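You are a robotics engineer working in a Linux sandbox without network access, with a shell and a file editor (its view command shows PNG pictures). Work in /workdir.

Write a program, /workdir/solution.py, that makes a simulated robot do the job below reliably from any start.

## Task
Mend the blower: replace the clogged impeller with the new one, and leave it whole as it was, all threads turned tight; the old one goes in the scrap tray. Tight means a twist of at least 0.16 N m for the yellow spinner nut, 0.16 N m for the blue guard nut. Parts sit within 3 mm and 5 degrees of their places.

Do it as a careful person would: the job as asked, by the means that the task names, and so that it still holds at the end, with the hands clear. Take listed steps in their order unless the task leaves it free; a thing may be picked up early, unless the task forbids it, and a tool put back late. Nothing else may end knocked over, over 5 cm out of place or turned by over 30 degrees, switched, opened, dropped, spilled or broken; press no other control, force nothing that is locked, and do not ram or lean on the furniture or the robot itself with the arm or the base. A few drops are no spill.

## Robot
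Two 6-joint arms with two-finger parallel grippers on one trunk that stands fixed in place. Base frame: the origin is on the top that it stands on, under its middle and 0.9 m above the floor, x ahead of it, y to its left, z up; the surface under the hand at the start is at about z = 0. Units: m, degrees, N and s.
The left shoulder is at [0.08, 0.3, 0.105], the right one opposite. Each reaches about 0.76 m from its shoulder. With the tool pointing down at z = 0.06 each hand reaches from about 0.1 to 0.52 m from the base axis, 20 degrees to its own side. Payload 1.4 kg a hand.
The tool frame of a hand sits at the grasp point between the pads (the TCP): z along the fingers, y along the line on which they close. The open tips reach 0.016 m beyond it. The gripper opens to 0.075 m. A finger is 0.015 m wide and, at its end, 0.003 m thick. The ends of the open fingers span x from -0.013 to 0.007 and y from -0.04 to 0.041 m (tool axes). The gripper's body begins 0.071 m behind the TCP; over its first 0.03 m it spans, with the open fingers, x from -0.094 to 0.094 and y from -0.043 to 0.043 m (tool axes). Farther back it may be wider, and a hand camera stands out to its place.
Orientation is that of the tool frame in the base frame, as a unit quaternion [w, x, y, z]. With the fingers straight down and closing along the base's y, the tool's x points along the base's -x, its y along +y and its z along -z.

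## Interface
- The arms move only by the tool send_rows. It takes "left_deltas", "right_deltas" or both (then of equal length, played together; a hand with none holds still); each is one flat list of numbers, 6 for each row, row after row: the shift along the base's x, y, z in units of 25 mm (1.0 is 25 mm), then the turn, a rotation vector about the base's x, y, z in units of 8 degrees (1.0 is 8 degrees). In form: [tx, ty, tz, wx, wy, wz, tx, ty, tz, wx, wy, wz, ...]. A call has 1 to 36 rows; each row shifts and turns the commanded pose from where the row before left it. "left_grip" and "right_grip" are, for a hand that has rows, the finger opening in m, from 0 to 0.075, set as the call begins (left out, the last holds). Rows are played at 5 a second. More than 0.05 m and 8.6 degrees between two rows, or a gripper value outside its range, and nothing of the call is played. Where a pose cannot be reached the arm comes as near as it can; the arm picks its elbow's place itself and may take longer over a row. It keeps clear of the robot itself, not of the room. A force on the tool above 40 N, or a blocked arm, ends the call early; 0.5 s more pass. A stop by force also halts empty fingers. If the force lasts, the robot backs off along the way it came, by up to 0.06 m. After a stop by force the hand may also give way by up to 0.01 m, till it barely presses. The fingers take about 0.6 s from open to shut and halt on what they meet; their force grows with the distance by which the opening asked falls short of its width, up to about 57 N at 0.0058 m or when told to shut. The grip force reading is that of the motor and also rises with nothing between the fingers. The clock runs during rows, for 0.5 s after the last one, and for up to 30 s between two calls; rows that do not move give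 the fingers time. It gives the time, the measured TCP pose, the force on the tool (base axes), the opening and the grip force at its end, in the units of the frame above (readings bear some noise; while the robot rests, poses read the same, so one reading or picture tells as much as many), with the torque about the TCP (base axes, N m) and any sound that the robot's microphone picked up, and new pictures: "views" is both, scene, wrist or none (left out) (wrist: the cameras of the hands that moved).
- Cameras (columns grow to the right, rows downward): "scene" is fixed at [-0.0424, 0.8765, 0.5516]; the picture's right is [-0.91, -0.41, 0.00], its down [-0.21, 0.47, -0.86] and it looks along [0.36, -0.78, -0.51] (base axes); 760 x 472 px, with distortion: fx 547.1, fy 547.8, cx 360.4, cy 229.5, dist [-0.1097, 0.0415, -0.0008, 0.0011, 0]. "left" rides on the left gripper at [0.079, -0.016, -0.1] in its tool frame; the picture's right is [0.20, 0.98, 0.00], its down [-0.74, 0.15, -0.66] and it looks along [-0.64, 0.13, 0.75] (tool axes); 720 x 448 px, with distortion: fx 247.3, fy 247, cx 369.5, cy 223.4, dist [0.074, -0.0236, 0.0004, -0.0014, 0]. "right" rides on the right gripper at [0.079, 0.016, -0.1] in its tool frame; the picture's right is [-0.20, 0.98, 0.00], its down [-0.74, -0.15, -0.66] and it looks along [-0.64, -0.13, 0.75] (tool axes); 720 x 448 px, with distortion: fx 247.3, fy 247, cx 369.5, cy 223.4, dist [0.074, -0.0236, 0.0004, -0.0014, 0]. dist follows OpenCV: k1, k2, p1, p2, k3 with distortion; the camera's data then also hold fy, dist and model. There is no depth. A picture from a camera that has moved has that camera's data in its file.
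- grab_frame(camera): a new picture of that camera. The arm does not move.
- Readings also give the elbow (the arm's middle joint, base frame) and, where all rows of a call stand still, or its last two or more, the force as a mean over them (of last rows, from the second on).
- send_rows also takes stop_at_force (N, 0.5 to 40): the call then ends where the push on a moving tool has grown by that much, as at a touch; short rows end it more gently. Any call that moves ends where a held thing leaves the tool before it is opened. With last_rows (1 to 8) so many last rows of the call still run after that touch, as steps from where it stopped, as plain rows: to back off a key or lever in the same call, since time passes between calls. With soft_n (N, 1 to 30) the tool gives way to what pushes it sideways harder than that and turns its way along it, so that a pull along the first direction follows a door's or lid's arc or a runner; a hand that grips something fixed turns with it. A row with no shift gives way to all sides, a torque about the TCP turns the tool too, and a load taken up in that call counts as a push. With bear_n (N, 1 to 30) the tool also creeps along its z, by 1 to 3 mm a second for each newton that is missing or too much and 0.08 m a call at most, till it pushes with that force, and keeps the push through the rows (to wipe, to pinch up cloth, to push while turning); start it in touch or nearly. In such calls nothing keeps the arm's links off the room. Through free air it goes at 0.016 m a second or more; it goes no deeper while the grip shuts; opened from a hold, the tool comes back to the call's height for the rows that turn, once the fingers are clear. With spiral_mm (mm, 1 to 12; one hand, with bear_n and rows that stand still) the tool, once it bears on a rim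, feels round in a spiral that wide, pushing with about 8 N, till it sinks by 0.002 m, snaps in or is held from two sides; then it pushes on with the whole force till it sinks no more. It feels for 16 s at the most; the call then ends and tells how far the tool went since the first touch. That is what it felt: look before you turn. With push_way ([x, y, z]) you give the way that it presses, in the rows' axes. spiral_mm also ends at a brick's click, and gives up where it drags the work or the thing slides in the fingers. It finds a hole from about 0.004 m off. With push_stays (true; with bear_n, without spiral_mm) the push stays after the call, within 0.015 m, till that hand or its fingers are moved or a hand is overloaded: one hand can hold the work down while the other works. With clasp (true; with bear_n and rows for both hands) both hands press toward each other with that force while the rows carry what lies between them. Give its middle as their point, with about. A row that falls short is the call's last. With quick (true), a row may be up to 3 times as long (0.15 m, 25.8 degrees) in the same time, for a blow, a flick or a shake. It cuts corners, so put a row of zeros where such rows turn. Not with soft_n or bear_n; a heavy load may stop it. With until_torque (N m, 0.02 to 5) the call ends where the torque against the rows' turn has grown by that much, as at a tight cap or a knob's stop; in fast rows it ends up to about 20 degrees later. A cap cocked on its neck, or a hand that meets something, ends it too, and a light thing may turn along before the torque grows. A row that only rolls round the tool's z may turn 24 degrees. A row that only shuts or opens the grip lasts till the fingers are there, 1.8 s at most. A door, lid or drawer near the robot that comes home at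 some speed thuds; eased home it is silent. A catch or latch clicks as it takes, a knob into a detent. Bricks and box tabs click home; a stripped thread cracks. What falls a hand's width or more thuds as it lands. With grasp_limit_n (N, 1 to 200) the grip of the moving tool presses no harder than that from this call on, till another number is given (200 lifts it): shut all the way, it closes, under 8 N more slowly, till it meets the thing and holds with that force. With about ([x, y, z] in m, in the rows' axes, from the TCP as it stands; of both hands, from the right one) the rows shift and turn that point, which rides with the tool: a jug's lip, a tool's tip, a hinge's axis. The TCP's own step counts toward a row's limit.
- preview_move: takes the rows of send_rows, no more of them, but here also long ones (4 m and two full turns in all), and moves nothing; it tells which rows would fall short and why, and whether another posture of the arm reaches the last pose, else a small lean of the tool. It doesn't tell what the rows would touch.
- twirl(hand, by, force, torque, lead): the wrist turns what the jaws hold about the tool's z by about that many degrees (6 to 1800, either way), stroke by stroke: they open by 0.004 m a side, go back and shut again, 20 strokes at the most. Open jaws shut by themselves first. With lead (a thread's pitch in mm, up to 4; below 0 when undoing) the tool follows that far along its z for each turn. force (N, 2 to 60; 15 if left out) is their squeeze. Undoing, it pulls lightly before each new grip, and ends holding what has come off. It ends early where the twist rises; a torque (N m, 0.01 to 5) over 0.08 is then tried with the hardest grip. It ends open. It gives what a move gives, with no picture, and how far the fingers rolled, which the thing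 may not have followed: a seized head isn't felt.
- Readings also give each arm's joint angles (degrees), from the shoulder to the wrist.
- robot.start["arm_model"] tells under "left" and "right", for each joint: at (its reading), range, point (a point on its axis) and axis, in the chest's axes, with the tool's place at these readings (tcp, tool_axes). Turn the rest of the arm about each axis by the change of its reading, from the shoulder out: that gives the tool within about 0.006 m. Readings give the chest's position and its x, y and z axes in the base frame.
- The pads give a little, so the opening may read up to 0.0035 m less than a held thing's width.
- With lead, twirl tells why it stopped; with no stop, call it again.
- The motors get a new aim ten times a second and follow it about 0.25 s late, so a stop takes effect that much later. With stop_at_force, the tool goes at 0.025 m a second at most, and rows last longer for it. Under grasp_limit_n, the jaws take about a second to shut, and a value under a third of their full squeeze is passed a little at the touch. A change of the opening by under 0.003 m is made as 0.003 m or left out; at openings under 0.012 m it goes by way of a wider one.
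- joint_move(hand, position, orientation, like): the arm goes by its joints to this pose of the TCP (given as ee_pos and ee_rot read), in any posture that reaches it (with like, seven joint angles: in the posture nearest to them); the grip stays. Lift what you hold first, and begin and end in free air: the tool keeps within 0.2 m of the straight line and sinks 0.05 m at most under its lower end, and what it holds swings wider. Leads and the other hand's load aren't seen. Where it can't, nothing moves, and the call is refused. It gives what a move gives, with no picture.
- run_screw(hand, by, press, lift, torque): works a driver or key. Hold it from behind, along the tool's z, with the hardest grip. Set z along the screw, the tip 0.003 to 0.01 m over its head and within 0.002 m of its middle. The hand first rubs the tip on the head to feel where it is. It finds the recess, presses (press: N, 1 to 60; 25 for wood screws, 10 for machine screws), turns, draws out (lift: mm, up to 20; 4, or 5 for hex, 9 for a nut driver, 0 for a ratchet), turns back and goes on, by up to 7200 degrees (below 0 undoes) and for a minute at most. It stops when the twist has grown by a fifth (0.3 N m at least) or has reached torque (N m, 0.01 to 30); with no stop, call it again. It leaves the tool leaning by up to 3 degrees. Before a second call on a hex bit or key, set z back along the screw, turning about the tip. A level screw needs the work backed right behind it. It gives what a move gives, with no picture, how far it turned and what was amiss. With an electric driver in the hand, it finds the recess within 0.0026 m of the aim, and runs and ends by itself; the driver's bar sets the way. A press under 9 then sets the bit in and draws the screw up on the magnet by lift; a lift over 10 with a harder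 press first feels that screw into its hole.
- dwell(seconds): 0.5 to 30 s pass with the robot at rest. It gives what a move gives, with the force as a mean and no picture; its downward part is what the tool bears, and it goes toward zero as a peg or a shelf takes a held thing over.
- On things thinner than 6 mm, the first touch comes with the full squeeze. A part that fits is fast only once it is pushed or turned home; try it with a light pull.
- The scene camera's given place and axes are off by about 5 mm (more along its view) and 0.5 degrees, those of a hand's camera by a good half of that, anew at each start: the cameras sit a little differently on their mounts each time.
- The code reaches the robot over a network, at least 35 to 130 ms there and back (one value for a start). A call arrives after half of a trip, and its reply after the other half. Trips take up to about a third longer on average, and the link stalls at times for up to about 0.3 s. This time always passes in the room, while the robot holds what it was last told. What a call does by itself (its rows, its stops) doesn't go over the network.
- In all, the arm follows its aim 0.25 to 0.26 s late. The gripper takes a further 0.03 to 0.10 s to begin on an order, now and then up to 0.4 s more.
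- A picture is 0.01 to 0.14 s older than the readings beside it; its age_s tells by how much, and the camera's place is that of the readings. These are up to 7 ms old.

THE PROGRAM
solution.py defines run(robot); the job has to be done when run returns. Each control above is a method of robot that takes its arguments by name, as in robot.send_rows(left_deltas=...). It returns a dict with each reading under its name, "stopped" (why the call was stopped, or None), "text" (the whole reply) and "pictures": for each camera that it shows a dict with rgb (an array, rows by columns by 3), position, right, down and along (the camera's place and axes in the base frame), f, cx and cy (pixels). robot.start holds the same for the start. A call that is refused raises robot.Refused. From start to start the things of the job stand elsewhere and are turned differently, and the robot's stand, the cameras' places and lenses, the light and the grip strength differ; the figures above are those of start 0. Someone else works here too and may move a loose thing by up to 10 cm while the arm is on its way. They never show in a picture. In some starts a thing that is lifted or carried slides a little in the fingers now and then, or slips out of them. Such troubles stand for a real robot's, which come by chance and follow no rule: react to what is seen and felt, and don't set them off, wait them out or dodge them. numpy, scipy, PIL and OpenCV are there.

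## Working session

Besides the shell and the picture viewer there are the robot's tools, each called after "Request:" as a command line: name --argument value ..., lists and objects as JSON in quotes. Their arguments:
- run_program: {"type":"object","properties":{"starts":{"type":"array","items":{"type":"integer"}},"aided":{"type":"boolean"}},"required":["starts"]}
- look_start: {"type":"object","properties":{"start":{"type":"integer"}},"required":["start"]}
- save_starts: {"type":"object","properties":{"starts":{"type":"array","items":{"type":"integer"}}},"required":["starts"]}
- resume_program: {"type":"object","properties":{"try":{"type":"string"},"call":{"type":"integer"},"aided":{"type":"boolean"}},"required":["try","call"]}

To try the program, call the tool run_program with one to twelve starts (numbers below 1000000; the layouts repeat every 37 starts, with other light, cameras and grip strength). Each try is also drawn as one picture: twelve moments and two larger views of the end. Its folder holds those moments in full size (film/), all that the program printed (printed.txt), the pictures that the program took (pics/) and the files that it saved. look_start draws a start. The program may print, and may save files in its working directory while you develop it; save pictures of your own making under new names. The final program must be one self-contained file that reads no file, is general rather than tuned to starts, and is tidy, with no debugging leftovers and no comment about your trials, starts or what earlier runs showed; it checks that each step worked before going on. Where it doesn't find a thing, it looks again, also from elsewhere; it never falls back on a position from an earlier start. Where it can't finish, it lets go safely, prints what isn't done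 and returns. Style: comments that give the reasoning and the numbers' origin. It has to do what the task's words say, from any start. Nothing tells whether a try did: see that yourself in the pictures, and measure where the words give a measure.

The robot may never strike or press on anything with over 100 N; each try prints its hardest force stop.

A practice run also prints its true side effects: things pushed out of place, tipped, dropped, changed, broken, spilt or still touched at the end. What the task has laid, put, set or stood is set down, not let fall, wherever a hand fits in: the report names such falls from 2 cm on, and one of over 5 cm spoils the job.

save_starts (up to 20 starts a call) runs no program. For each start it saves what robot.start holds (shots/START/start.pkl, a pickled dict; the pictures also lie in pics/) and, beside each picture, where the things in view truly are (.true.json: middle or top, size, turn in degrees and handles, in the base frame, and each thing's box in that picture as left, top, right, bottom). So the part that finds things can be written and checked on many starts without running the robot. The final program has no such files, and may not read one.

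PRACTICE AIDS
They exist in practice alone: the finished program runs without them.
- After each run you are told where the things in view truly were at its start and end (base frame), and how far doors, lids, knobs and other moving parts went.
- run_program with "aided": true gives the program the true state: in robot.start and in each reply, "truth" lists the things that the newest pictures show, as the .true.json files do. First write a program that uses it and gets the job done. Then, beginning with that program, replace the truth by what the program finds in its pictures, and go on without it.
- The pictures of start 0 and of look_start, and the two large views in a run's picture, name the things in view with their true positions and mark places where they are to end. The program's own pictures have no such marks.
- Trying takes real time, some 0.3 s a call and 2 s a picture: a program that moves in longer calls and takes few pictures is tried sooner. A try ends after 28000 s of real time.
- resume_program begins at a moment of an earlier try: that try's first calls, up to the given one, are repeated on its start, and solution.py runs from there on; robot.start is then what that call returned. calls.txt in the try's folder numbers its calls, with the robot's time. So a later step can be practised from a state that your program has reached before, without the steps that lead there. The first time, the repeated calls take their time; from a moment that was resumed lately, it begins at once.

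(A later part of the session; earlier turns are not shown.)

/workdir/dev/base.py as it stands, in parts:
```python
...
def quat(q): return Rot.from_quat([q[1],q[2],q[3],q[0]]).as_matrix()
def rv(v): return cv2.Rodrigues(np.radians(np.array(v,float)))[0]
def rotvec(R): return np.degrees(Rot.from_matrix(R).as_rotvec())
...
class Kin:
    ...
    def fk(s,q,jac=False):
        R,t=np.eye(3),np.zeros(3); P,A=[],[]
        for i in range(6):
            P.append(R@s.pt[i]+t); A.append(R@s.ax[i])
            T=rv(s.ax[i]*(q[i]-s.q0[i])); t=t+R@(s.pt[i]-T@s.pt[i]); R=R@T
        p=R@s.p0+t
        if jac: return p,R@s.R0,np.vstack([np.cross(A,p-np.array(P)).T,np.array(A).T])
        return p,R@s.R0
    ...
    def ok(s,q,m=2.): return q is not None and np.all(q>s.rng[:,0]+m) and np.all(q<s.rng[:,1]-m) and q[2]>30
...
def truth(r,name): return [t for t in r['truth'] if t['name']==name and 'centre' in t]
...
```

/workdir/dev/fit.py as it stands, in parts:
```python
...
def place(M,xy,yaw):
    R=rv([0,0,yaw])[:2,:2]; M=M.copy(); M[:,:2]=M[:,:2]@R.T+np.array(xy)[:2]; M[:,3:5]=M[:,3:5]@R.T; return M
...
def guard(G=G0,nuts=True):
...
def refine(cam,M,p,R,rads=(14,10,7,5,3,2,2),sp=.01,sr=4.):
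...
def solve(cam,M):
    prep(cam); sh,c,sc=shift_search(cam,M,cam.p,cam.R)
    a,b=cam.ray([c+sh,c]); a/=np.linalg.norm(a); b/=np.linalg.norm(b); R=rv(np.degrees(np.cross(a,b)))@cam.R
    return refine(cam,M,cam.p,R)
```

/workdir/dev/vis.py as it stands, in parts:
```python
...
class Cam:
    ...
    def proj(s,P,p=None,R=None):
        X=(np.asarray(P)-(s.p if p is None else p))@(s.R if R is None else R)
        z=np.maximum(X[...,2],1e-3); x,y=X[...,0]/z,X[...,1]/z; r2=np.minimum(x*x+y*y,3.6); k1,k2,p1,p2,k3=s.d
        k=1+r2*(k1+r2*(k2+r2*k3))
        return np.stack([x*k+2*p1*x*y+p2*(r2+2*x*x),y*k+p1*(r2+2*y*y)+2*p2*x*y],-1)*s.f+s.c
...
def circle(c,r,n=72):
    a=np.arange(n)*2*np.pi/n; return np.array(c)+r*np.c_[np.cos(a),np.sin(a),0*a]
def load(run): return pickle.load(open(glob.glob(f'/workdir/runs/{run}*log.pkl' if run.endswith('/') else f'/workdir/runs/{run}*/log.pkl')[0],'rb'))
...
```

```bash
cd /workdir/dev; cat > t3.py <<'E'
import json,glob,numpy as np,pickle
f=sorted(glob.glob('/workdir/shots/1/pics/*.true.json'))
print(open(f[-1]).read()[:1500].replace('\n','').replace('  ',''))
for s in range(37):
    T={}
    for f in glob.glob(f'/workdir/shots/{s}/pics/*.true.json'):
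        d=json.load(open(f)); d=d if isinstance(d,list) else d.get('things',d)
        for t in d:
            if 'centre' in t: T[t['name'],tuple(t['centre'])]=t
    g=lambda n:[t for k,t in T.items() if k[0]==n]
    b=g('blue guard nut')
    print(s,*[(n[:6],g(n)[0]['size'],g(n)[0]['centre'][2]) if g(n) else None for n in('grey inlet guard','blue guard nut','yellow spinner nut','new impeller')], round(float(np.linalg.norm(np.subtract(b[0]['centre'],b[1]['centre']))),3) if len(b)>1 else '')
E
python3 t3.py
```

```text
{"time_s": 0.0, "things": [{"name": "spare hood blower", "centre": [0.253, 0.128, 0.064], "size": [0.22, 0.179, 0.128], "yaw": -64.0, "tilt": 0, "foot_top_z": [0.0, 0.128], "box": [303, 188, 403, 320]}, {"name": "new impeller", "centre": [0.215, 0.409, 0.026], "size": [0.104, 0.104, 0.052], "yaw": -31.0, "tilt": 0, "foot_top_z": [0.0, 0.052], "box": [375, 109, 429, 156]}, {"name": "grey inlet guard", "centre": [0.243, 0.124, 0.128], "size": [0.22, 0.174, 0.024], "yaw": -64.0, "tilt": 0, "foot_top_z": [0.116, 0.14], "box": [293, 185, 395, 311]}, {"name": "yellow spinner nut", "centre": [0.243, 0.124, 0.093], "size": [0.026, 0.026, 0.016], "yaw": -64.0, "tilt": 0, "foot_top_z": [0.085, 0.101], "box": [338, 250, 351, 257]}, {"name": "blue guard nut", "centre": [0.2, 0.212, 0.129], "size": [0.026, 0.026, 0.016], "yaw": -64.0, "tilt": 0, "foot_top_z": [0.121, 0.137], "box": [338, 180, 353, 197]}, {"name": "blue guard nut", "centre": [0.287, 0.036, 0.129], "size": [0.026, 0.026, 0.016], "yaw": -64.0, "tilt": 0, "foot_top_z": [0.121, 0.137], "box": [334, 294, 350, 311]}, {"name": "clogged impeller", "centre": [0.243, 0.124, 0.075], "size": [0.104, 0.104, 0.052], "yaw": -64.0, "tilt": 0, "foot_top_z": [0.049, 0.101], "box": [314, 220, 375, 280]}, {"name": "scrap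 tray", "top": [0.447, 0.447, 0.004], "size": [0.154, 0.154], "yaw": -88.0}, {"name": "new grease filter", "centre": [0.39, -0.293, 0.004], "corners": [[0.569, -0.555, 0.005], [0.569, -0.032, 0.005], [0.212, -0.033, 0.005], [0
0 ('grey i', [0.22, 0.174, 0.024], 0.128) ('blue g', [0.026, 0.026, 0.016], 0.129) ('yellow', [0.026, 0.026, 0.016], 0.093) ('new im', [0.104, 0.104, 0.052], 0.026) 0.197
1 ('grey i', [0.22, 0.174, 0.024], 0.128) ('blue g', [0.026, 0.026, 0.016], 0.129) ('yellow', [0.026, 0.026, 0.016], 0.093) ('new im', [0.104, 0.104, 0.052], 0.026) 0.196
2 ('grey i', [0.22, 0.174, 0.024], 0.128) ('blue g', [0.026, 0.026, 0.016], 0.129) ('yellow', [0.026, 0.026, 0.016], 0.093) ('new im', [0.104, 0.104, 0.052], 0.026) 0.196
3 ('grey i', [0.22, 0.174, 0.024], 0.128) ('blue g', [0.026, 0.026, 0.016], 0.129) ('yellow', [0.026, 0.026, 0.016], 0.093) ('new im', [0.104, 0.104, 0.052], 0.026) 0.196
4 ('grey i', [0.22, 0.174, 0.024], 0.128) ('blue g', [0.026, 0.026, 0.016], 0.129) ('yellow', [0.026, 0.026, 0.016], 0.093) ('new im', [0.104, 0.104, 0.052], 0.026) 0.195
5 ('grey i', [0.22, 0.174, 0.024], 0.128) ('blue g', [0.026, 0.026, 0.016], 0.129) ('yellow', [0.026, 0.026, 0.016], 0.093) ('new im', [0.104, 0.104, 0.052], 0.026) 0.196
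6 ('grey i', [0.22, 0.174, 0.024], 0.128) ('blue g', [0.026, 0.026, 0.016], 0.129) ('yellow', [0.026, 0.026, 0.016], 0.093) ('new im', [0.104, 0.104, 0.052], 0.026) 0.195
7 ('grey i', [0.22, 0.174, 0.024], 0.128) ('blue g', [0.026, 0.026, 0.016], 0.129) ('yellow', [0.026, 0.026, 0.016], 0.093) ('new im', [0.104, 0.104, 0.052], 0.026) 0.196
8 ('grey i', [0.22, 0.174, 0.024], 0.128) ('blue g', [0.026, 0.026, 0.016], 0.129) None ('new im', [0.104, 0.104, 0.052], 0.026) 0.195
9 ('grey i', [0.22, 0.174, 0.024], 0.128) ('blue g', [0.026, 0.026, 0.016], 0.129) ('yellow', [0.026, 0.026, 0.016], 0.093) ('new im', [0.104, 0.104, 0.052], 0.026) 0.196
10 ('grey i', [0.22, 0.174, 0.024], 0.128) ('blue g', [0.026, 0.026, 0.016], 0.129) ('yellow', [0.026, 0.026, 0.016], 0.093) ('new im', [0.104, 0.104, 0.052], 0.026) 0.196
11 ('grey i', [0.22, 0.174, 0.024], 0.128) ('blue g', [0.026, 0.026, 0.016], 0.129) ('yellow', [0.026, 0.026, 0.016], 0.093) ('new im', [0.104, 0.104, 0.052], 0.026) 0.196
12 ('grey i', [0.22, 0.174, 0.024], 0.128) ('blue g', [0.026, 0.026, 0.016], 0.129) ('yellow', [0.026, 0.026, 0.016], 0.093) ('new im', [0.104, 0.104, 0.052], 0.026) 0.196
13 ('grey i', [0.22, 0.174, 0.024], 0.128) ('blue g', [0.026, 0.026, 0.016], 0.129) ('yellow', [0.026, 0.026, 0.016], 0.093) ('new im', [0.104, 0.104, 0.052], 0.026) 0.196
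14 ('grey i', [0.22, 0.174, 0.024], 0.128) ('blue g', [0.026, 0.026, 0.016], 0.129) ('yellow', [0.026, 0.026, 0.016], 0.093) ('new im', [0.104, 0.104, 0.052], 0.026) 0.196
15 ('grey i', [0.22, 0.174, 0.024], 0.128) ('blue g', [0.026, 0.026, 0.016], 0.129) ('yellow', [0.026, 0.026, 0.016], 0.093) ('new im', [0.104, 0.104, 0.052], 0.026) 0.196
16 ('grey i', [0.22, 0.174, 0.024], 0.128) ('blue g', [0.026, 0.026, 0.016], 0.129) ('yellow', [0.026, 0.026, 0.016], 0.093) ('new im', [0.104, 0.104, 0.052], 0.026) 0.196
17 ('grey i', [0.22, 0.174, 0.024], 0.128) ('blue g', [0.026, 0.026, 0.016], 0.129) ('yellow', [0.026, 0.026, 0.016], 0.093) ('new im', [0.104, 0.104, 0.052], 0.026) 0.196
18 ('grey i', [0.22, 0.174, 0.024], 0.128) ('blue g', [0.026, 0.026, 0.016], 0.129) ('yellow', [0.026, 0.026, 0.016], 0.093) ('new im', [0.104, 0.104, 0.052], 0.026) 0.196
19 ('grey i', [0.22, 0.174, 0.024], 0.128) ('blue g', [0.026, 0.026, 0.016], 0.129) ('yellow', [0.026, 0.026, 0.016], 0.093) ('new im', [0.104, 0.104, 0.052], 0.026) 0.196
20 ('grey i', [0.22, 0.174, 0.024], 0.128) ('blue g', [0.026, 0.026, 0.016], 0.129) ('yellow', [0.026, 0.026, 0.016], 0.093) ('new im', [0.104, 0.104, 0.052], 0.026) 0.196
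21 ('grey i', [0.22, 0.174, 0.024], 0.128) ('blue g', [0.026, 0.026, 0.016], 0.129) ('yellow', [0.026, 0.026, 0.016], 0.093) ('new im', [0.104, 0.104, 0.052], 0.026) 0.196
22 ('grey i', [0.22, 0.174, 0.024], 0.128) ('blue g', [0.026, 0.026, 0.016], 0.129) ('yellow', [0.026, 0.026, 0.016], 0.093) ('new im', [0.104, 0.104, 0.052], 0.026) 0.196
23 ('grey i', [0.22, 0.174, 0.024], 0.128) ('blue g', [0.026, 0.026, 0.016], 0.129) ('yellow', [0.026, 0.026, 0.016], 0.093) ('new im', [0.104, 0.104, 0.052], 0.026) 0.196
24 ('grey i', [0.22, 0.174, 0.024], 0.128) ('blue g', [0.026, 0.026, 0.016], 0.129) ('yellow', [0.026, 0.026, 0.016], 0.093) ('new im', [0.104, 0.104, 0.052], 0.026) 0.196
25 ('grey i', [0.22, 0.174, 0.024], 0.128) ('blue g', [0.026, 0.026, 0.016], 0.129) ('yellow', [0.026, 0.026, 0.016], 0.093) ('new im', [0.104, 0.104, 0.052], 0.026) 0.196
26 ('grey i', [0.22, 0.174, 0.024], 0.128) ('blue g', [0.026, 0.026, 0.016], 0.129) ('yellow', [0.026, 0.026, 0.016], 0.093) ('new im', [0.104, 0.104, 0.052], 0.026) 0.196
27 ('grey i', [0.22, 0.174, 0.024], 0.128) ('blue g', [0.026, 0.026, 0.016], 0.129) ('yellow', [0.026, 0.026, 0.016], 0.093) ('new im', [0.104, 0.104, 0.052], 0.026) 0.196
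28 ('grey i', [0.22, 0.174, 0.024], 0.128) ('blue g', [0.026, 0.026, 0.016], 0.129) ('yellow', [0.026, 0.026, 0.016], 0.093) ('new im', [0.104, 0.104, 0.052], 0.026) 0.196
29 ('grey i', [0.22, 0.174, 0.024], 0.128) ('blue g', [0.026, 0.026, 0.016], 0.129) ('yellow', [0.026, 0.026, 0.016], 0.093) ('new im', [0.104, 0.104, 0.052], 0.026) 0.196
30 ('grey i', [0.22, 0.174, 0.024], 0.128) ('blue g', [0.026, 0.026, 0.016], 0.129) ('yellow', [0.026, 0.026, 0.016], 0.093) ('new im', [0.104, 0.104, 0.052], 0.026) 0.196
31 ('grey i', [0.22, 0.174, 0.024], 0.128) ('blue g', [0.026, 0.026, 0.016], 0.129) ('yellow', [0.026, 0.026, 0.016], 0.093) ('new im', [0.104, 0.104, 0.052], 0.026) 0.196
32 ('grey i', [0.22, 0.174, 0.024], 0.128) ('blue g', [0.026, 0.026, 0.016], 0.129) ('yellow', [0.026, 0.026, 0.016], 0.093) ('new im', [0.104, 0.104, 0.052], 0.026) 0.196
33 ('grey i', [0.22, 0.174, 0.024], 0.128) ('blue g', [0.026, 0.026, 0.016], 0.129) ('yellow', [0.026, 0.026, 0.016], 0.093) ('new im', [0.104, 0.104, 0.052], 0.026) 0.196
34 ('grey i', [0.22, 0.174, 0.024], 0.128) ('blue g', [0.026, 0.026, 0.016], 0.129) ('yellow', [0.026, 0.026, 0.016], 0.093) ('new im', [0.104, 0.104, 0.052], 0.026) 0.196
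35 ('grey i', [0.22, 0.174, 0.024], 0.128) ('blue g', [0.026, 0.026, 0.016], 0.129) ('yellow', [0.026, 0.026, 0.016], 0.093) ('new im', [0.104, 0.104, 0.052], 0.026) 0.197
36 ('grey i', [0.22, 0.174, 0.024], 0.128) ('blue g', [0.026, 0.026, 0.016], 0.129) ('yellow', [0.026, 0.026, 0.016], 0.093) ('new im', [0.104, 0.104, 0.052], 0.026) 0.196
```

```bash
cd /workdir/dev; cat > t4.py <<'E'
from fit import *
np.set_printoptions(linewidth=200,suppress=True,precision=1)
for run in [f'007_start{s}/' for s in (1,3,5,23)]:
    L=load(run); G=truth(L[0],'grey inlet guard')[0]; M=place(guard(),G['centre'],G['yaw'])
    H=np.zeros((5,5)); b=np.zeros(5)
    for i,r in enumerate(L[1:19],1):
        for h in r['pictures']:
            cam=Cam(r['pictures'][h]); tp,tR,_=solve(cam,M); tp,tR,(ok,e,n,wt,res)=refine(cam,M,tp,tR,rads=(4,3,2.5),sp=.05,sr=20)
            f0,c0,d0=cam.f.copy(),cam.c.copy(),cam.d.copy()
            def f(x):
                cam.f=f0*(1+x[6]); cam.c=c0+x[7:9]; cam.d=d0+[x[9],x[10],0,0,0]
                return ((cam.proj(M[ok,:3],tp+x[:3],rv(x[3:6])@tR)-e)*n).sum(1)
            r0=f(np.zeros(11)); hh=[1e-5]*3+[1e-2]*3+[1e-4,.01,.01,1e-4,1e-4]
            A=np.array([(f(np.eye(11)[j]*hh[j])-r0)/hh[j] for j in range(11)]).T
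            W=np.sqrt(wt/(1+(r0/1.0)**2)**2)[:,None]; A,r0=A*W,r0*W[:,0]
            B=A[:,6:]; A=A[:,:6]; B=B-A@np.linalg.lstsq(A,B,rcond=None)[0]; H+=B.T@B; b+=B.T@r0
            Rr=quat(r[h+'_ee_rot']); pr=np.array(r[h+'_ee_pos']); dR=tR@cam.R.T; p=tp+dR@(pr-cam.p)
            C=np.linalg.inv(A.T@A)*.09
            print(i,ok.sum(),'rms %.2f'%r0.std(),'sd',np.sqrt(np.diag(C))[:3]*1000,'dTCP',(p-pr)*1000,'dR',rotvec(dR),np.array(r[h+'_joint angles'])[J],r['pictures'][h].get('age_s'),r[h+'_wrist_force'])
    print(run,np.round(-np.linalg.solve(H,b),4).tolist(),np.round(np.sqrt(np.diag(np.linalg.inv(H)))*.3,4).tolist(),f0,c0,d0.tolist())
E
python3 t4.py
```

```text
2 303 rms 0.24 sd [0.1 0.2 0.1] dTCP [-1.7 13.4  3.2] dR [2.1 2.6 1.4] [44.1  1.4 87.4 84.7 89.8  0.2] 0.023 [1.7, -0.7, 1.0]
3 295 rms 0.26 sd [0.2 0.1 0.1] dTCP [-1.2  7.   3.1] dR [1.7 2.7 1.3] [34.1 -3.5 95.5 84.6 89.5 69.9] 0.029 [-0.3, -1.1, 0.9]
4 283 rms 0.25 sd [0.1 0.2 0.1] dTCP [-1.  13.3  4. ] dR [2.2 2.4 1.7] [43.8  3.1 88.3 84.7 89.8  0. ] 0.016 [-0.2, 1.3, -1.0]
5 298 rms 0.26 sd [0.2 0.1 0.1] dTCP [ 4.3 17.5  1.8] dR [2.7 2.2 1.7] [ 53.4  -3.6  95.3  84.7  90.4 -70.5] 0.035 [1.7, -0.4, 0.8]
6 158 rms 0.23 sd [0.2 0.2 0.1] dTCP [-0.8 14.4  2.6] dR [2.8 2.9 1.3] [49.6 20.7 66.5 84.2 90.  -0.4] 0.043 [-1.5, 1.0, -1.3]
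7 189 rms 0.22 sd [0.2 0.1 0.2] dTCP [-2.9 10.3  4.1] dR [1.4 3.  1.3] [ 31.9 -17.4 106.6  85.4  90.1  -0.1] 0.033 [0.6, -0.8, 1.5]
007_start1/ [0.0007, -0.2448, 0.4714, -0.0033, 0.0032] [0.0022, 0.1057, 0.361, 0.0024, 0.0016] [247.3 247. ] [369.5 223.4] [0.074, -0.0236, 0.0004, -0.0014, 0.0]
2 283 rms 0.26 sd [0.1 0.2 0.1] dTCP [-2.  -8.3  4.8] dR [-1.3 -3.9 -0.1] [30.2 13.5 73.5 84.4 90.  -0.3] 0.019 [-2.4, 1.7, -2.2]
3 272 rms 0.25 sd [0.2 0.1 0.1] dTCP [-1.1 -4.8  4.6] dR [-0.5 -4.3 -0.4] [22.6  9.8 81.3 84.9 89.7 72. ] 0.034 [1.4, -0.2, 2.0]
4 277 rms 0.26 sd [0.1 0.1 0.1] dTCP [-2.1 -8.5  4. ] dR [-1.2 -3.9 -0.1] [30.2 15.2 73.7 84.4 89.8  0.2] 0.035 [-2.5, 0.1, -1.1]
5 263 rms 0.29 sd [0.2 0.1 0.1] dTCP [-5.5 -9.5  5.3] dR [-1.8 -3.6 -0. ] [ 38.2   9.9  81.4  84.8  90.4 -72. ] 0.017 [-0.9, 0.3, -2.3]
6 172 rms 0.26 sd [0.1 0.1 0.1] dTCP [ 0.2 -4.2  5.3] dR [-0.2 -4.  -0.3] [13.6 19.1 68.7 84.1 90.  -0.1] 0.04 [-0.1, 0.1, -0.4]
7 234 rms 0.25 sd [0.1 0.1 0.1] dTCP [ -6.2 -12.8   2.7] dR [-2.1 -3.4 -0.2] [47.9 17.4 72.2 84.8 89.8 -0.2] 0.035 [-0.5, 0.7, -0.8]
007_start3/ [-0.0081, -0.2685, -1.6445, -0.0012, 0.0006] [0.0021, 0.1012, 0.4002, 0.0017, 0.0006] [247.3 247. ] [369.5 223.4] [0.074, -0.0236, 0.0004, -0.0014, 0.0]
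2 277 rms 0.23 sd [0.1 0.1 0.1] dTCP [-7.6  6.6 -0.1] dR [ 1.9 -1.   0.9] [48.7  6.5 81.9 84.5 89.9  0.1] 0.026 [-0.9, -1.1, -1.6]
3 263 rms 0.23 sd [0.1 0.1 0.1] dTCP [-8.3  6.7 -1.2] dR [ 2.3 -0.1  0.7] [ 57.5   1.9  90.3  84.2  90.5 -71.2] 0.013 [-1.4, -1.1, -0.7]
4 244 rms 0.22 sd [0.1 0.1 0.1] dTCP [-7.3  6.6 -0.5] dR [ 2.  -0.9  0.9] [48.7  8.5 82.4 84.5 90.3  0. ] 0.021 [-0.9, -0.7, -1.9]
5 305 rms 0.23 sd [0.2 0.1 0.1] dTCP [-6.   6.4  2.4] dR [ 1.4 -0.7  1. ] [40.   2.2 89.8 84.6 89.7 71. ] 0.018 [-2.7, -1.0, -2.2]
6 107 rms 0.24 sd [0.2 0.2 0.2] dTCP [-5.7  5.2 -1.5] dR [ 1.6 -1.   0.7] [54.5 25.2 60.  84.3 90.1  0.3] 0.026 [-1.4, -2.0, -0.6]
7 215 rms 0.18 sd [0.1 0.1 0.2] dTCP [-6.4  6.6  0.4] dR [ 2.1 -1.3  0.9] [ 37.7  -9.9 101.6  84.7  90.1   0.2] 0.024 [1.1, 0.9, -0.2]
007_start5/ [0.0029, -0.5133, 0.1376, 0.0001, -0.0004] [0.0023, 0.0992, 0.4014, 0.002, 0.0009] [247.3 247. ] [369.5 223.4] [0.074, -0.0236, 0.0004, -0.0014, 0.0]
2 300 rms 0.24 sd [0.1 0.1 0.1] dTCP [ -1.7 -12.2  -5.9] dR [-4.7  4.3  1.3] [28.6 21.8 62.5 82.6 90.1  0.1] 0.1 [-1.9, -2.1, -3.1]
3 302 rms 0.25 sd [0.1 0.1 0.1] dTCP [  7.4 -15.8  -4.6] dR [-5.1  3.7  1.3] [ 35.6  18.1  71.1  83.4  90.8 -73. ] 0.107 [2.2, 1.1, 1.1]
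4 283 rms 0.25 sd [0.1 0.1 0.1] dTCP [ -1.2 -11.2  -5.3] dR [-4.6  4.2  1.5] [28.5 23.7 62.1 82.5 90.  -0.5] 0.104 [-2.0, -1.0, -2.7]
5 273 rms 0.23 sd [0.1 0.1 0.1] dTCP [-2.9 -2.3 -7.9] dR [-4.2  4.7  1.7] [21.5 17.7 71.7 83.1 89.2 72.8] 0.124 [-0.1, 0.3, 1.2]
6 139 rms 0.25 sd [0.1 0.2 0.1] dTCP [  0.7 -17.7 -11.9] dR [-5.6  3.4  1. ] [38.6 35.7 43.8 80.  89.9  0. ] 0.123 [-4.5, -3.3, -4.0]
7 268 rms 0.23 sd [0.1 0.1 0.1] dTCP [-4.4 -5.6 -1.7] dR [-3.3  5.3  1.6] [14.4 14.6 76.2 83.6 90.   0. ] 0.097 [0.9, 0.0, -1.1]
007_start23/ [0.0011, -0.2472, -0.1303, -0.0006, 0.0007] [0.002, 0.0979, 0.3429, 0.0018, 0.0007] [247.3 247. ] [369.5 223.4] [0.074, -0.0236, 0.0004, -0.0014, 0.0]
```

```bash
cd /workdir/dev; cat > t2.py <<'E'
from vis import *
from scipy.optimize import least_squares
np.set_printoptions(linewidth=200,suppress=True,precision=2)
D=pickle.load(open('poses.pkl','rb'))
runs=sorted(set(d[0] for d in D))
for run in runs:
    L=load(run); V=[d for d in D if d[0]==run and d[3]>0.6]; h=V[0][2]
    K=Kin(L[0]['arm_model'][h],np.array(L[0]['chest position'])); G=truth(L[0],'grey inlet guard')[0]; gc=np.array(G['centre'])
    def res(x,show=False):
        out=[]
        for _,i,h,q,tp,tR,cp,cR,r in V:
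            q=np.array(r[h+'_joint angles'])[J]; pr=np.array(r[h+'_ee_pos']); Rr=quat(r[h+'_ee_rot'])
            a,A,Jm=K.fk(q,True); 
            dq=x[:6].copy()
            b,B=K.fk(q+dq)
            dR=B@A.T; p=pr+(b-a)+x[12:15]/1000; R=dR@Rr
            m=Rr.T@(cp-pr); Mr=Rr.T@cR
            camp=p+R@(m+x[6:9]/1000); camR=R@rv(x[9:12])@Mr
            t=cR.T@(pr-cp); Y=rv([0,0,x[15]])
            out.append(np.r_[((camp+camR@t)-(gc+Y@(tp+tR@t-gc)))*1000/0.5,rotvec(camR@(Y@tR).T)/0.3])
        if show: print(np.array(out)*[.5,.5,.5,.3,.3,.3])
        return np.r_[np.ravel(out),x[:6]/3,x[6:9]/3,x[9:12]/.4,x[12:15]/20,x[15]/.3]
    s=least_squares(res,np.zeros(16))
    e=s.fun[:-16].reshape(-1,6)*[.5,.5,.5,.3,.3,.3]
    print(run[4:],len(V),s.x[:6],s.x[6:9],s.x[9:12],s.x[12:],'rms',e.std(0))
    print('      home err',(K.fk(K.q0+s.x[:6])[0]-K.fk(K.q0)[0])*1000+s.x[12:15])
    if 'start23' in run or 'start3' in run: res(s.x,True)
E
python3 t2.py
```

```text
start0/ 17 [ 0.35  0.1  -1.21  0.87  0.43  0.57] [ 1.51 -1.58  0.03] [ 0.   -0.07  0.04] [-0.55  0.94 -3.1   0.  ] rms [0.38 0.33 0.28 0.09 0.15 0.14]
      home err [ 0.26 -0.29  1.35]
start1/ 6 [ 0.17  0.11  0.32  2.99 -0.17  1.61] [ 3.13 -0.28 -0.42] [ 0.03  0.05 -0.03] [12.76  3.65  3.47  0.01] rms [0.22 0.08 0.3  0.17 0.21 0.15]
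      home err [-0.99  0.97  4.34]
start2/ 6 [ 0.51  0.26 -0.97 -0.89  1.44 -0.97] [1.26 2.64 0.59] [ 0.06 -0.06 -0.11] [-7.03  1.49 -1.46  0.  ] rms [0.48 0.36 0.19 0.16 0.09 0.12]
      home err [ 0.48 -0.35  0.03]
start23/ 6 [ 0.29  0.52 -2.54  8.08  1.82 -1.4 ] [ 5.    0.38 -1.67] [-0.   -0.04 -0.02] [ 23.95   6.67 -15.28  -0.01] rms [0.39 0.65 0.32 0.06 0.1  0.12]
      home err [-0.09  1.81 -1.6 ]
[[-0.34 -0.21 -0.48 -0.04 -0.03  0.07]
 [ 0.27  0.41  0.11  0.01  0.14  0.17]
 [-0.64 -1.14 -0.27 -0.08  0.14 -0.08]
 [ 0.5  -0.24  0.16  0.03  0.12 -0.2 ]
 [ 0.19  0.97  0.53  0.1  -0.12  0.01]
 [ 0.01  0.2  -0.05 -0.02  0.05 -0.01]]
start3/ 6 [ 0.66 -0.18  0.34 -4.11  1.04  0.33] [-1.35 -0.47  1.03] [0.08 0.   0.02] [-16.52   1.83   5.63  -0.  ] rms [0.15 0.2  0.56 0.11 0.08 0.11]
      home err [-1.18 -2.83  2.68]
[[-0.2  -0.31 -0.23  0.07 -0.03 -0.02]
 [ 0.21  0.21 -0.25 -0.11  0.17  0.16]
 [-0.1  -0.06 -0.05 -0.01  0.   -0.06]
 [ 0.16 -0.15  0.35  0.02 -0.02 -0.2 ]
 [-0.13  0.04 -0.81  0.07 -0.08  0.08]
 [ 0.06  0.27  0.99 -0.24  0.06  0.03]]
start4/ 6 [ 0.61 -0.16 -1.56  1.53  1.49  1.73] [-0.29  0.85  0.1 ] [ 0.09 -0.01 -0.  ] [ 0.52  0.02 -7.23 -0.01] rms [0.31 0.31 0.17 0.08 0.08 0.13]
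      home err [-0.21  0.63  0.48]
start5/ 6 [-1.3   0.8  -2.02 -0.49 -1.35 -2.  ] [0.56 2.1  0.13] [ 0.39 -0.22 -0.11] [-15.04   1.16  -5.05   0.03] rms [0.53 0.21 0.51 0.19 0.07 0.11]
      home err [-5.13 -4.27 -2.51]
start6/ 6 [-0.36  0.85 -2.9   1.39 -1.35 -2.17] [ 3.18 -1.54  0.12] [-0.07 -0.01  0.04] [-4.81  0.04 -4.5   0.01] rms [0.29 0.16 0.43 0.14 0.1  0.12]
      home err [0.42 0.14 2.26]
start9/ 6 [-0.92 -0.01  0.82  0.33 -1.21 -1.82] [-2.23  0.37  0.94] [-0.18  0.16  0.03] [ 3.12 -3.4  -2.12 -0.01] rms [0.34 0.53 0.69 0.15 0.04 0.11]
      home err [-1.57 -1.58 -4.76]
```

```bash
cd /workdir/dev; cat > lay.py <<'E'
import json,glob,numpy as np,cv2
def things(s):
    T={}
    for f in glob.glob(f'/workdir/shots/{s}/pics/*.true.json'):
        for t in json.load(open(f))['things']: T[t['name'],tuple(t.get('centre',t.get('top',[0])))]=t
    return list(T.values())
if __name__=='__main__':
  ims=[]
  for s in range(37):
    im=np.full((230,300,3),255,np.uint8); px=lambda x,y:(int(150-y*240),int(200-x*240))
    for y in(.3,-.3):
        cv2.circle(im,px(.06,y),int(.44*240),(200,255,200),1); cv2.circle(im,px(.06,y),10,(0,0,0),-1)
    cv2.circle(im,px(0,0),8,(0,0,0),-1)
    for t in things(s):
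        n=t['name']; c=t.get('centre',t.get('top'))
        col={'new impeller':(0,160,0),'scrap tray':(0,0,255),'blue guard nut':(255,0,0),'spare hood blower':(0,0,0)}.get(n,(150,150,150))
        if 'corners' in t: cv2.polylines(im,[np.array([px(*p[:2]) for p in t['corners']])],True,(255,180,100)); continue
        if 'size' not in t or n in('clogged impeller','yellow spinner nut','grey inlet guard'): continue
        a=np.radians(t.get('yaw',0)); R=np.array([[np.cos(a),-np.sin(a)],[np.sin(a),np.cos(a)]])
        cv2.polylines(im,[np.array([px(*(c[:2]+R@(np.array(k)*t['size'][:2]/2))) for k in((1,1),(1,-1),(-1,-1),(-1,1))])],True,col)
    cv2.putText(im,str(s),(3,15),0,.5,(0,0,0)); im[-1]=0; im[:,-1]=0; ims.append(im)
  ims+=[ims[0]*0]*5
  cv2.imwrite('m.png',np.vstack([np.hstack(ims[i:i+6]) for i in range(0,42,6)]))
E
python3 lay.py; python3 -c "
from vis import *
L=load('007_start1/'); print({k:v for k,v in L[2]['pictures']['left'].items() if k!='rgb'}); print(L[0]['arm_model']['left'])"
```

```text
{'position': array([0.1657, 0.1732, 0.2792]), 'right': array([ 0.5359,  0.8439, -0.027 ]), 'down': array([ 0.5816, -0.3458,  0.7363]), 'along': array([ 0.6121, -0.4103, -0.676 ]), 'f': 247.3, 'cx': 369.5, 'cy': 223.4, 'fy': 247.0, 'dist': array([ 0.074 , -0.0236,  0.0004, -0.0014,  0.    ]), 'model': 'radial', 'age_s': 0.023}
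{'at': [0.23, 24.66, 0.0, 76.8, 78.2, 89.79, 0.28], 'range': [[-148.0, 173.0], [-88.0, 118.0], [0.0, 0.0], [2.0, 175.0], [-88.0, 88.0], [2.0, 178.0], [-118.0, 118.0]], 'point': [[0.06, 0.3, -0.0409], [0.08, 0.2999, 0.0], [0.08, 0.2999, 0.0], [0.1902, 0.2995, 0.2399], [0.4422, 0.2985, 0.2501], [0.4821, 0.2983, 0.1763], [0.4428, 0.2984, 0.1408]], 'axis': [[0.0, 0.0, -1.0], [0.004, 1.0, 0.0], [0.0, 0.0, 0.0], [0.004, 1.0, 0.0], [0.004, 1.0, 0.0], [1.0, -0.004, 0.0059], [-0.0059, 0.0037, 1.0]], 'slides': [False, False, False, False, False, False, False], 'tcp': [0.3996, 0.2978, 0.0095], 'tool_axes': [[-1.0, -0.001, -0.0059], [-0.0009, 1.0, -0.0037], [0.0059, -0.0037, -1.0]]}
```

View /workdir/dev/m.png

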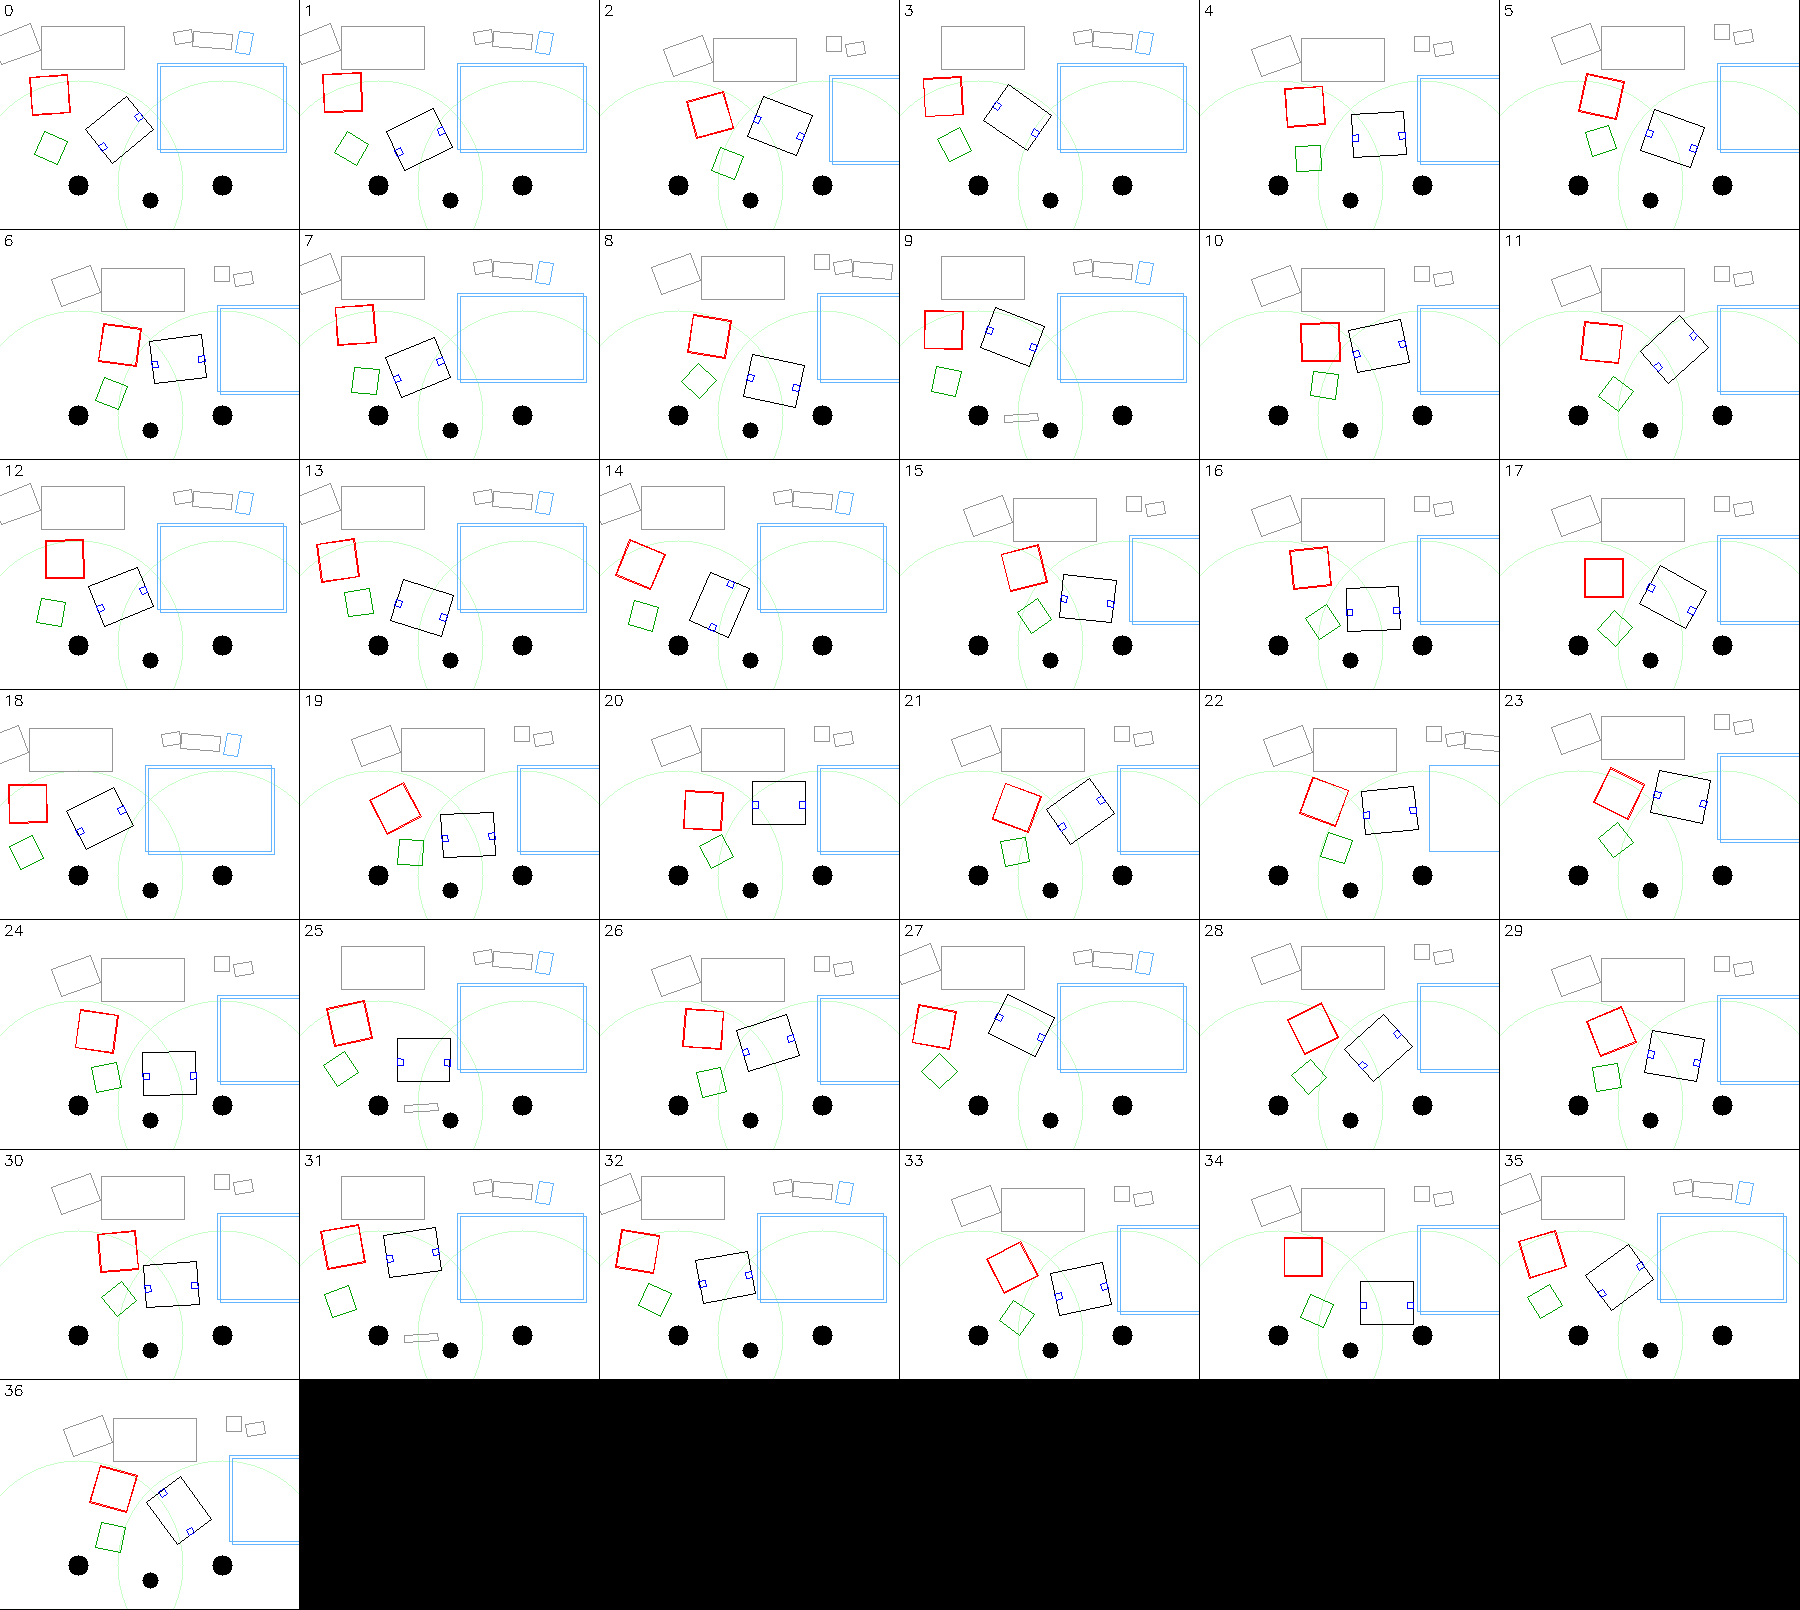

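```bash
cd /workdir/dev; cat > ortho.py <<'E'
from vis import *
import sys
ims=[]
xs=np.arange(0.7,-0.3,-1/300); ys=np.arange(1.0,-1.0,-1/300)
P=np.stack(list(np.meshgrid(xs,ys,indexing='ij'))+[np.zeros((len(xs),len(ys)))],-1)
for s in map(int,sys.argv[1:]):
    S=pickle.load(open(f'/workdir/shots/{s}/start.pkl','rb')); c=Cam(S['pictures']['scene'])
    u=c.proj(P).astype(np.float32); X=(P-c.p)@c.R; u[(X[...,2]<.05)|(np.hypot(X[...,0],X[...,1])/X[...,2]>1.1)]=-10
    im=cv2.remap(c.rgb[...,::-1],u[...,0],u[...,1],cv2.INTER_LINEAR)
    for x in np.arange(-.2,.7,.2):
        for y in np.arange(-.8,.9,.2): cv2.circle(im,(int((1-y)*300),int((.7-x)*300)),2,(0,255,0) if abs(x)+abs(y)>.01 else (0,0,255),-1)
    cv2.putText(im,str(s),(3,20),0,.7,(0,255,255),2); ims.append(im)
cv2.imwrite('m.jpg',np.vstack([np.hstack(ims[i:i+3]) for i in range(0,len(ims),3)]))
E
python3 ortho.py 0 1 2 3 4 5 6 7 8 9 10 11 12 18 22
```

```text
(no output)
```

View /workdir/dev/m.jpg

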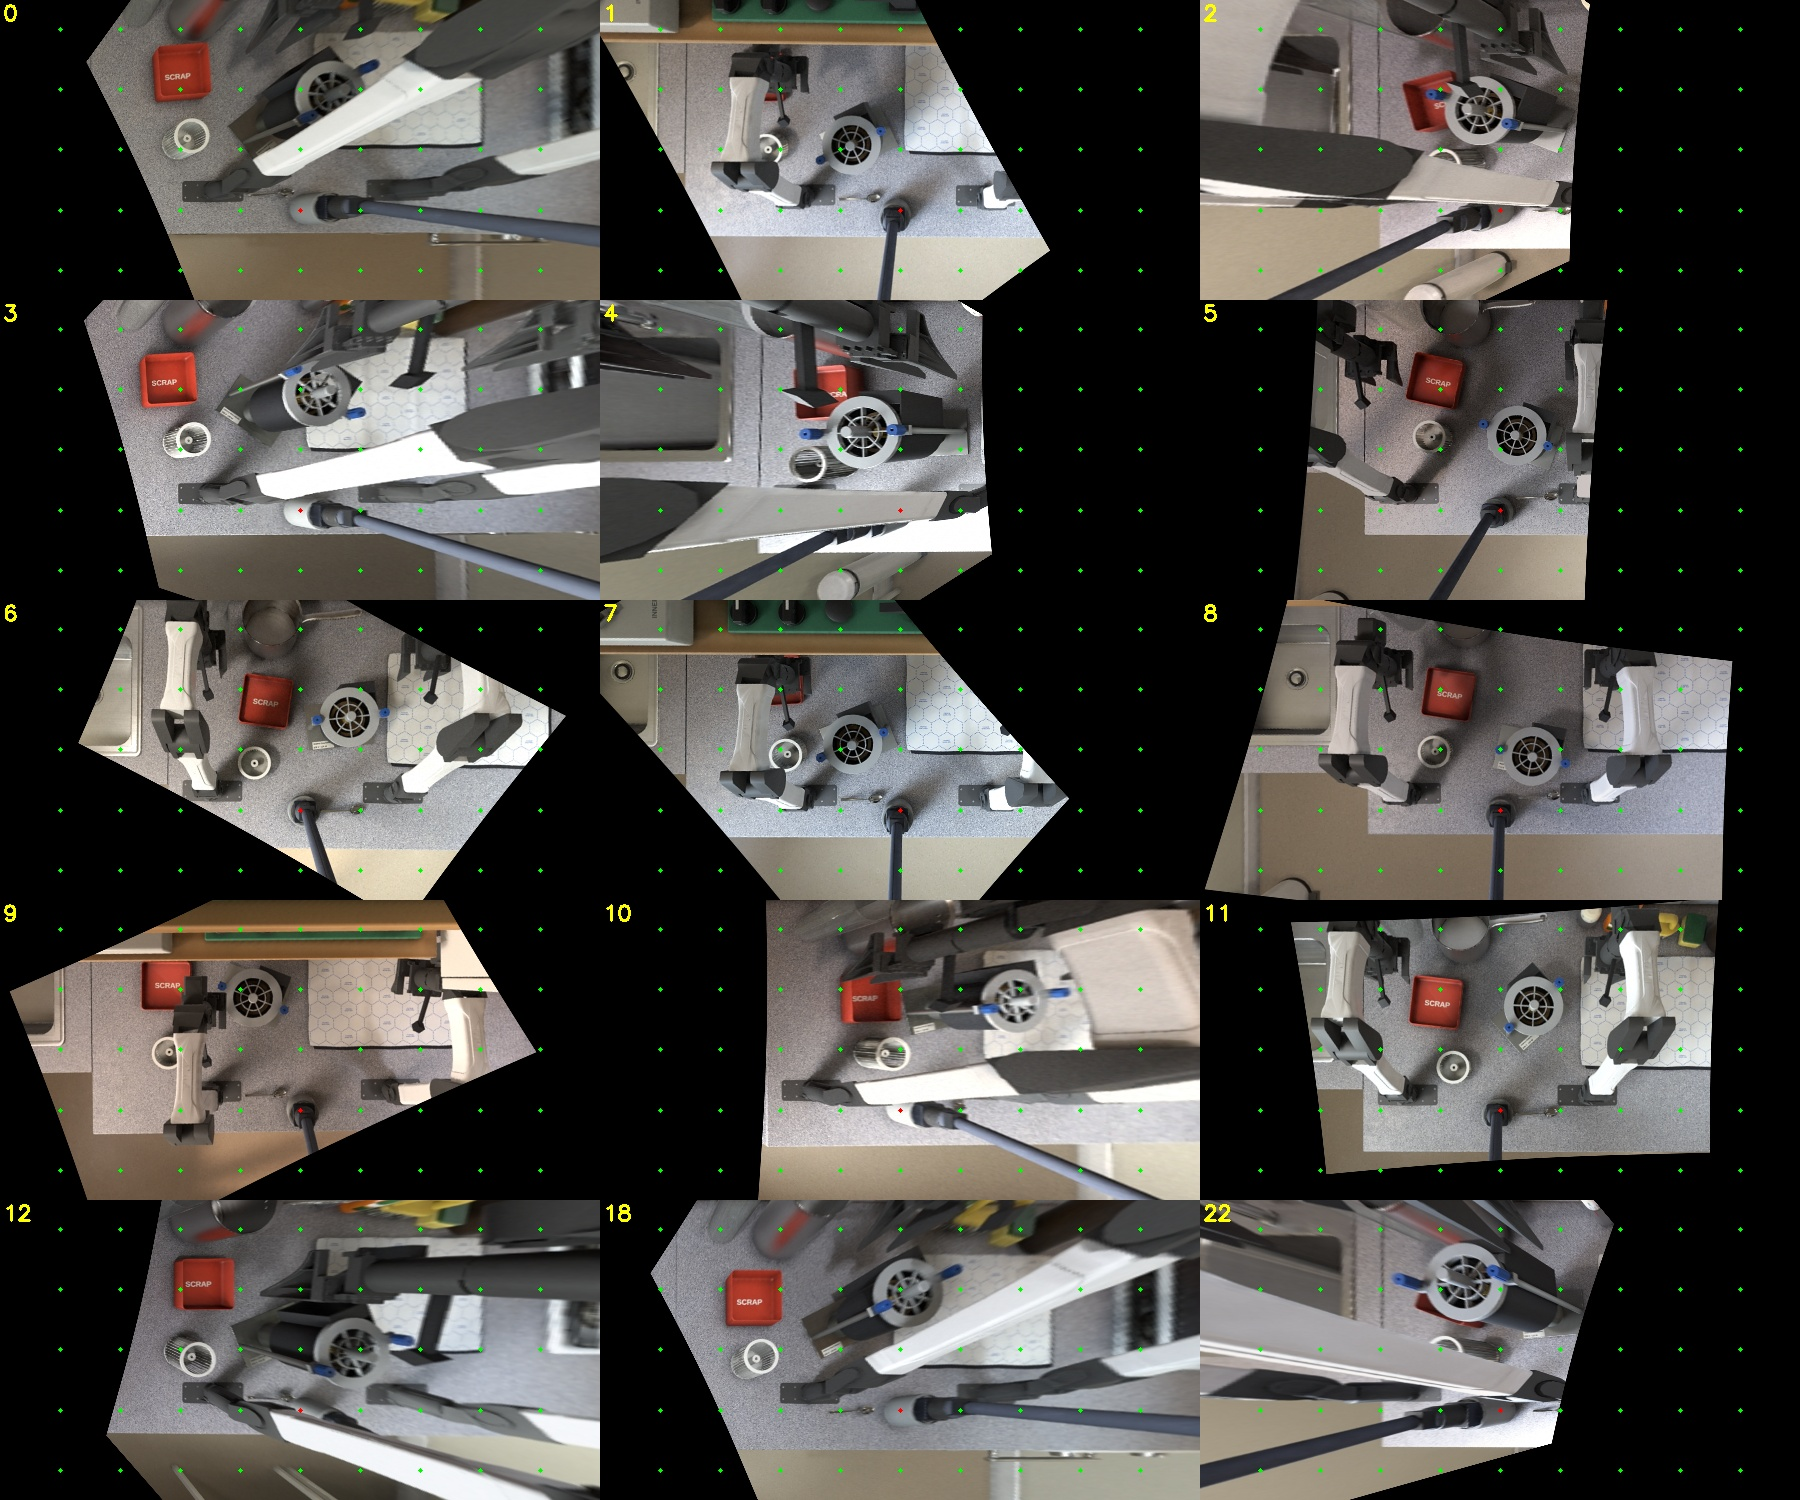

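```bash
cd /workdir/dev; cat > t5.py <<'E'
from vis import *
c=[]
for s in range(40):
    S=pickle.load(open(f'/workdir/shots/{s}/start.pkl','rb')); cam=Cam(S['pictures']['scene'])
    for h in('left','right'):
        p=np.array(S[h+'_ee_pos']); R=quat(S[h+'_ee_rot']); u=cam.proj(p-R[:,2]*.03); d=p-cam.p
        if (u>50).all() and (u<np.array(cam.rgb.shape[1::-1])-50).all() and d@cam.R[:,2]>0: c.append((cam.f[0]/np.linalg.norm(d)*abs(d[1])/np.linalg.norm(d),s,h,cam,p,R))
c.sort(key=lambda a:-a[0]); ims=[]
for k,s,h,cam,p,R in c[:6]:
    u=cam.proj(p+R@[-.02,0,-.05]); r=.12*cam.f[0]/np.linalg.norm(p-cam.p); sc=250/r
    im=cv2.warpAffine(cam.rgb[...,::-1],np.array([[sc,0,250-u[0]*sc],[0,sc,250-u[1]*sc]]),(500,500),flags=cv2.INTER_CUBIC)
    im=(255*(im/255.)**.6).astype(np.uint8)
    for y in(-.0375,.0375):
        for x,z in((0,0),(0,.016),(0,-.02),(0,-.04),(0,-.071),(-.044,-.071)):
            v=(cam.proj(p+R@[x,y,z])-u)*sc+250; cv2.circle(im,tuple(v.astype(int)),2,(0,255,0),-1)
    cv2.putText(im,f'{s} {h}',(3,20),0,.7,(0,255,255),2); ims.append(im)
cv2.imwrite('m.jpg',np.vstack([np.hstack(ims[i:i+3]) for i in (0,3)]))
E
python3 t5.py
```

```text
(no output)
```

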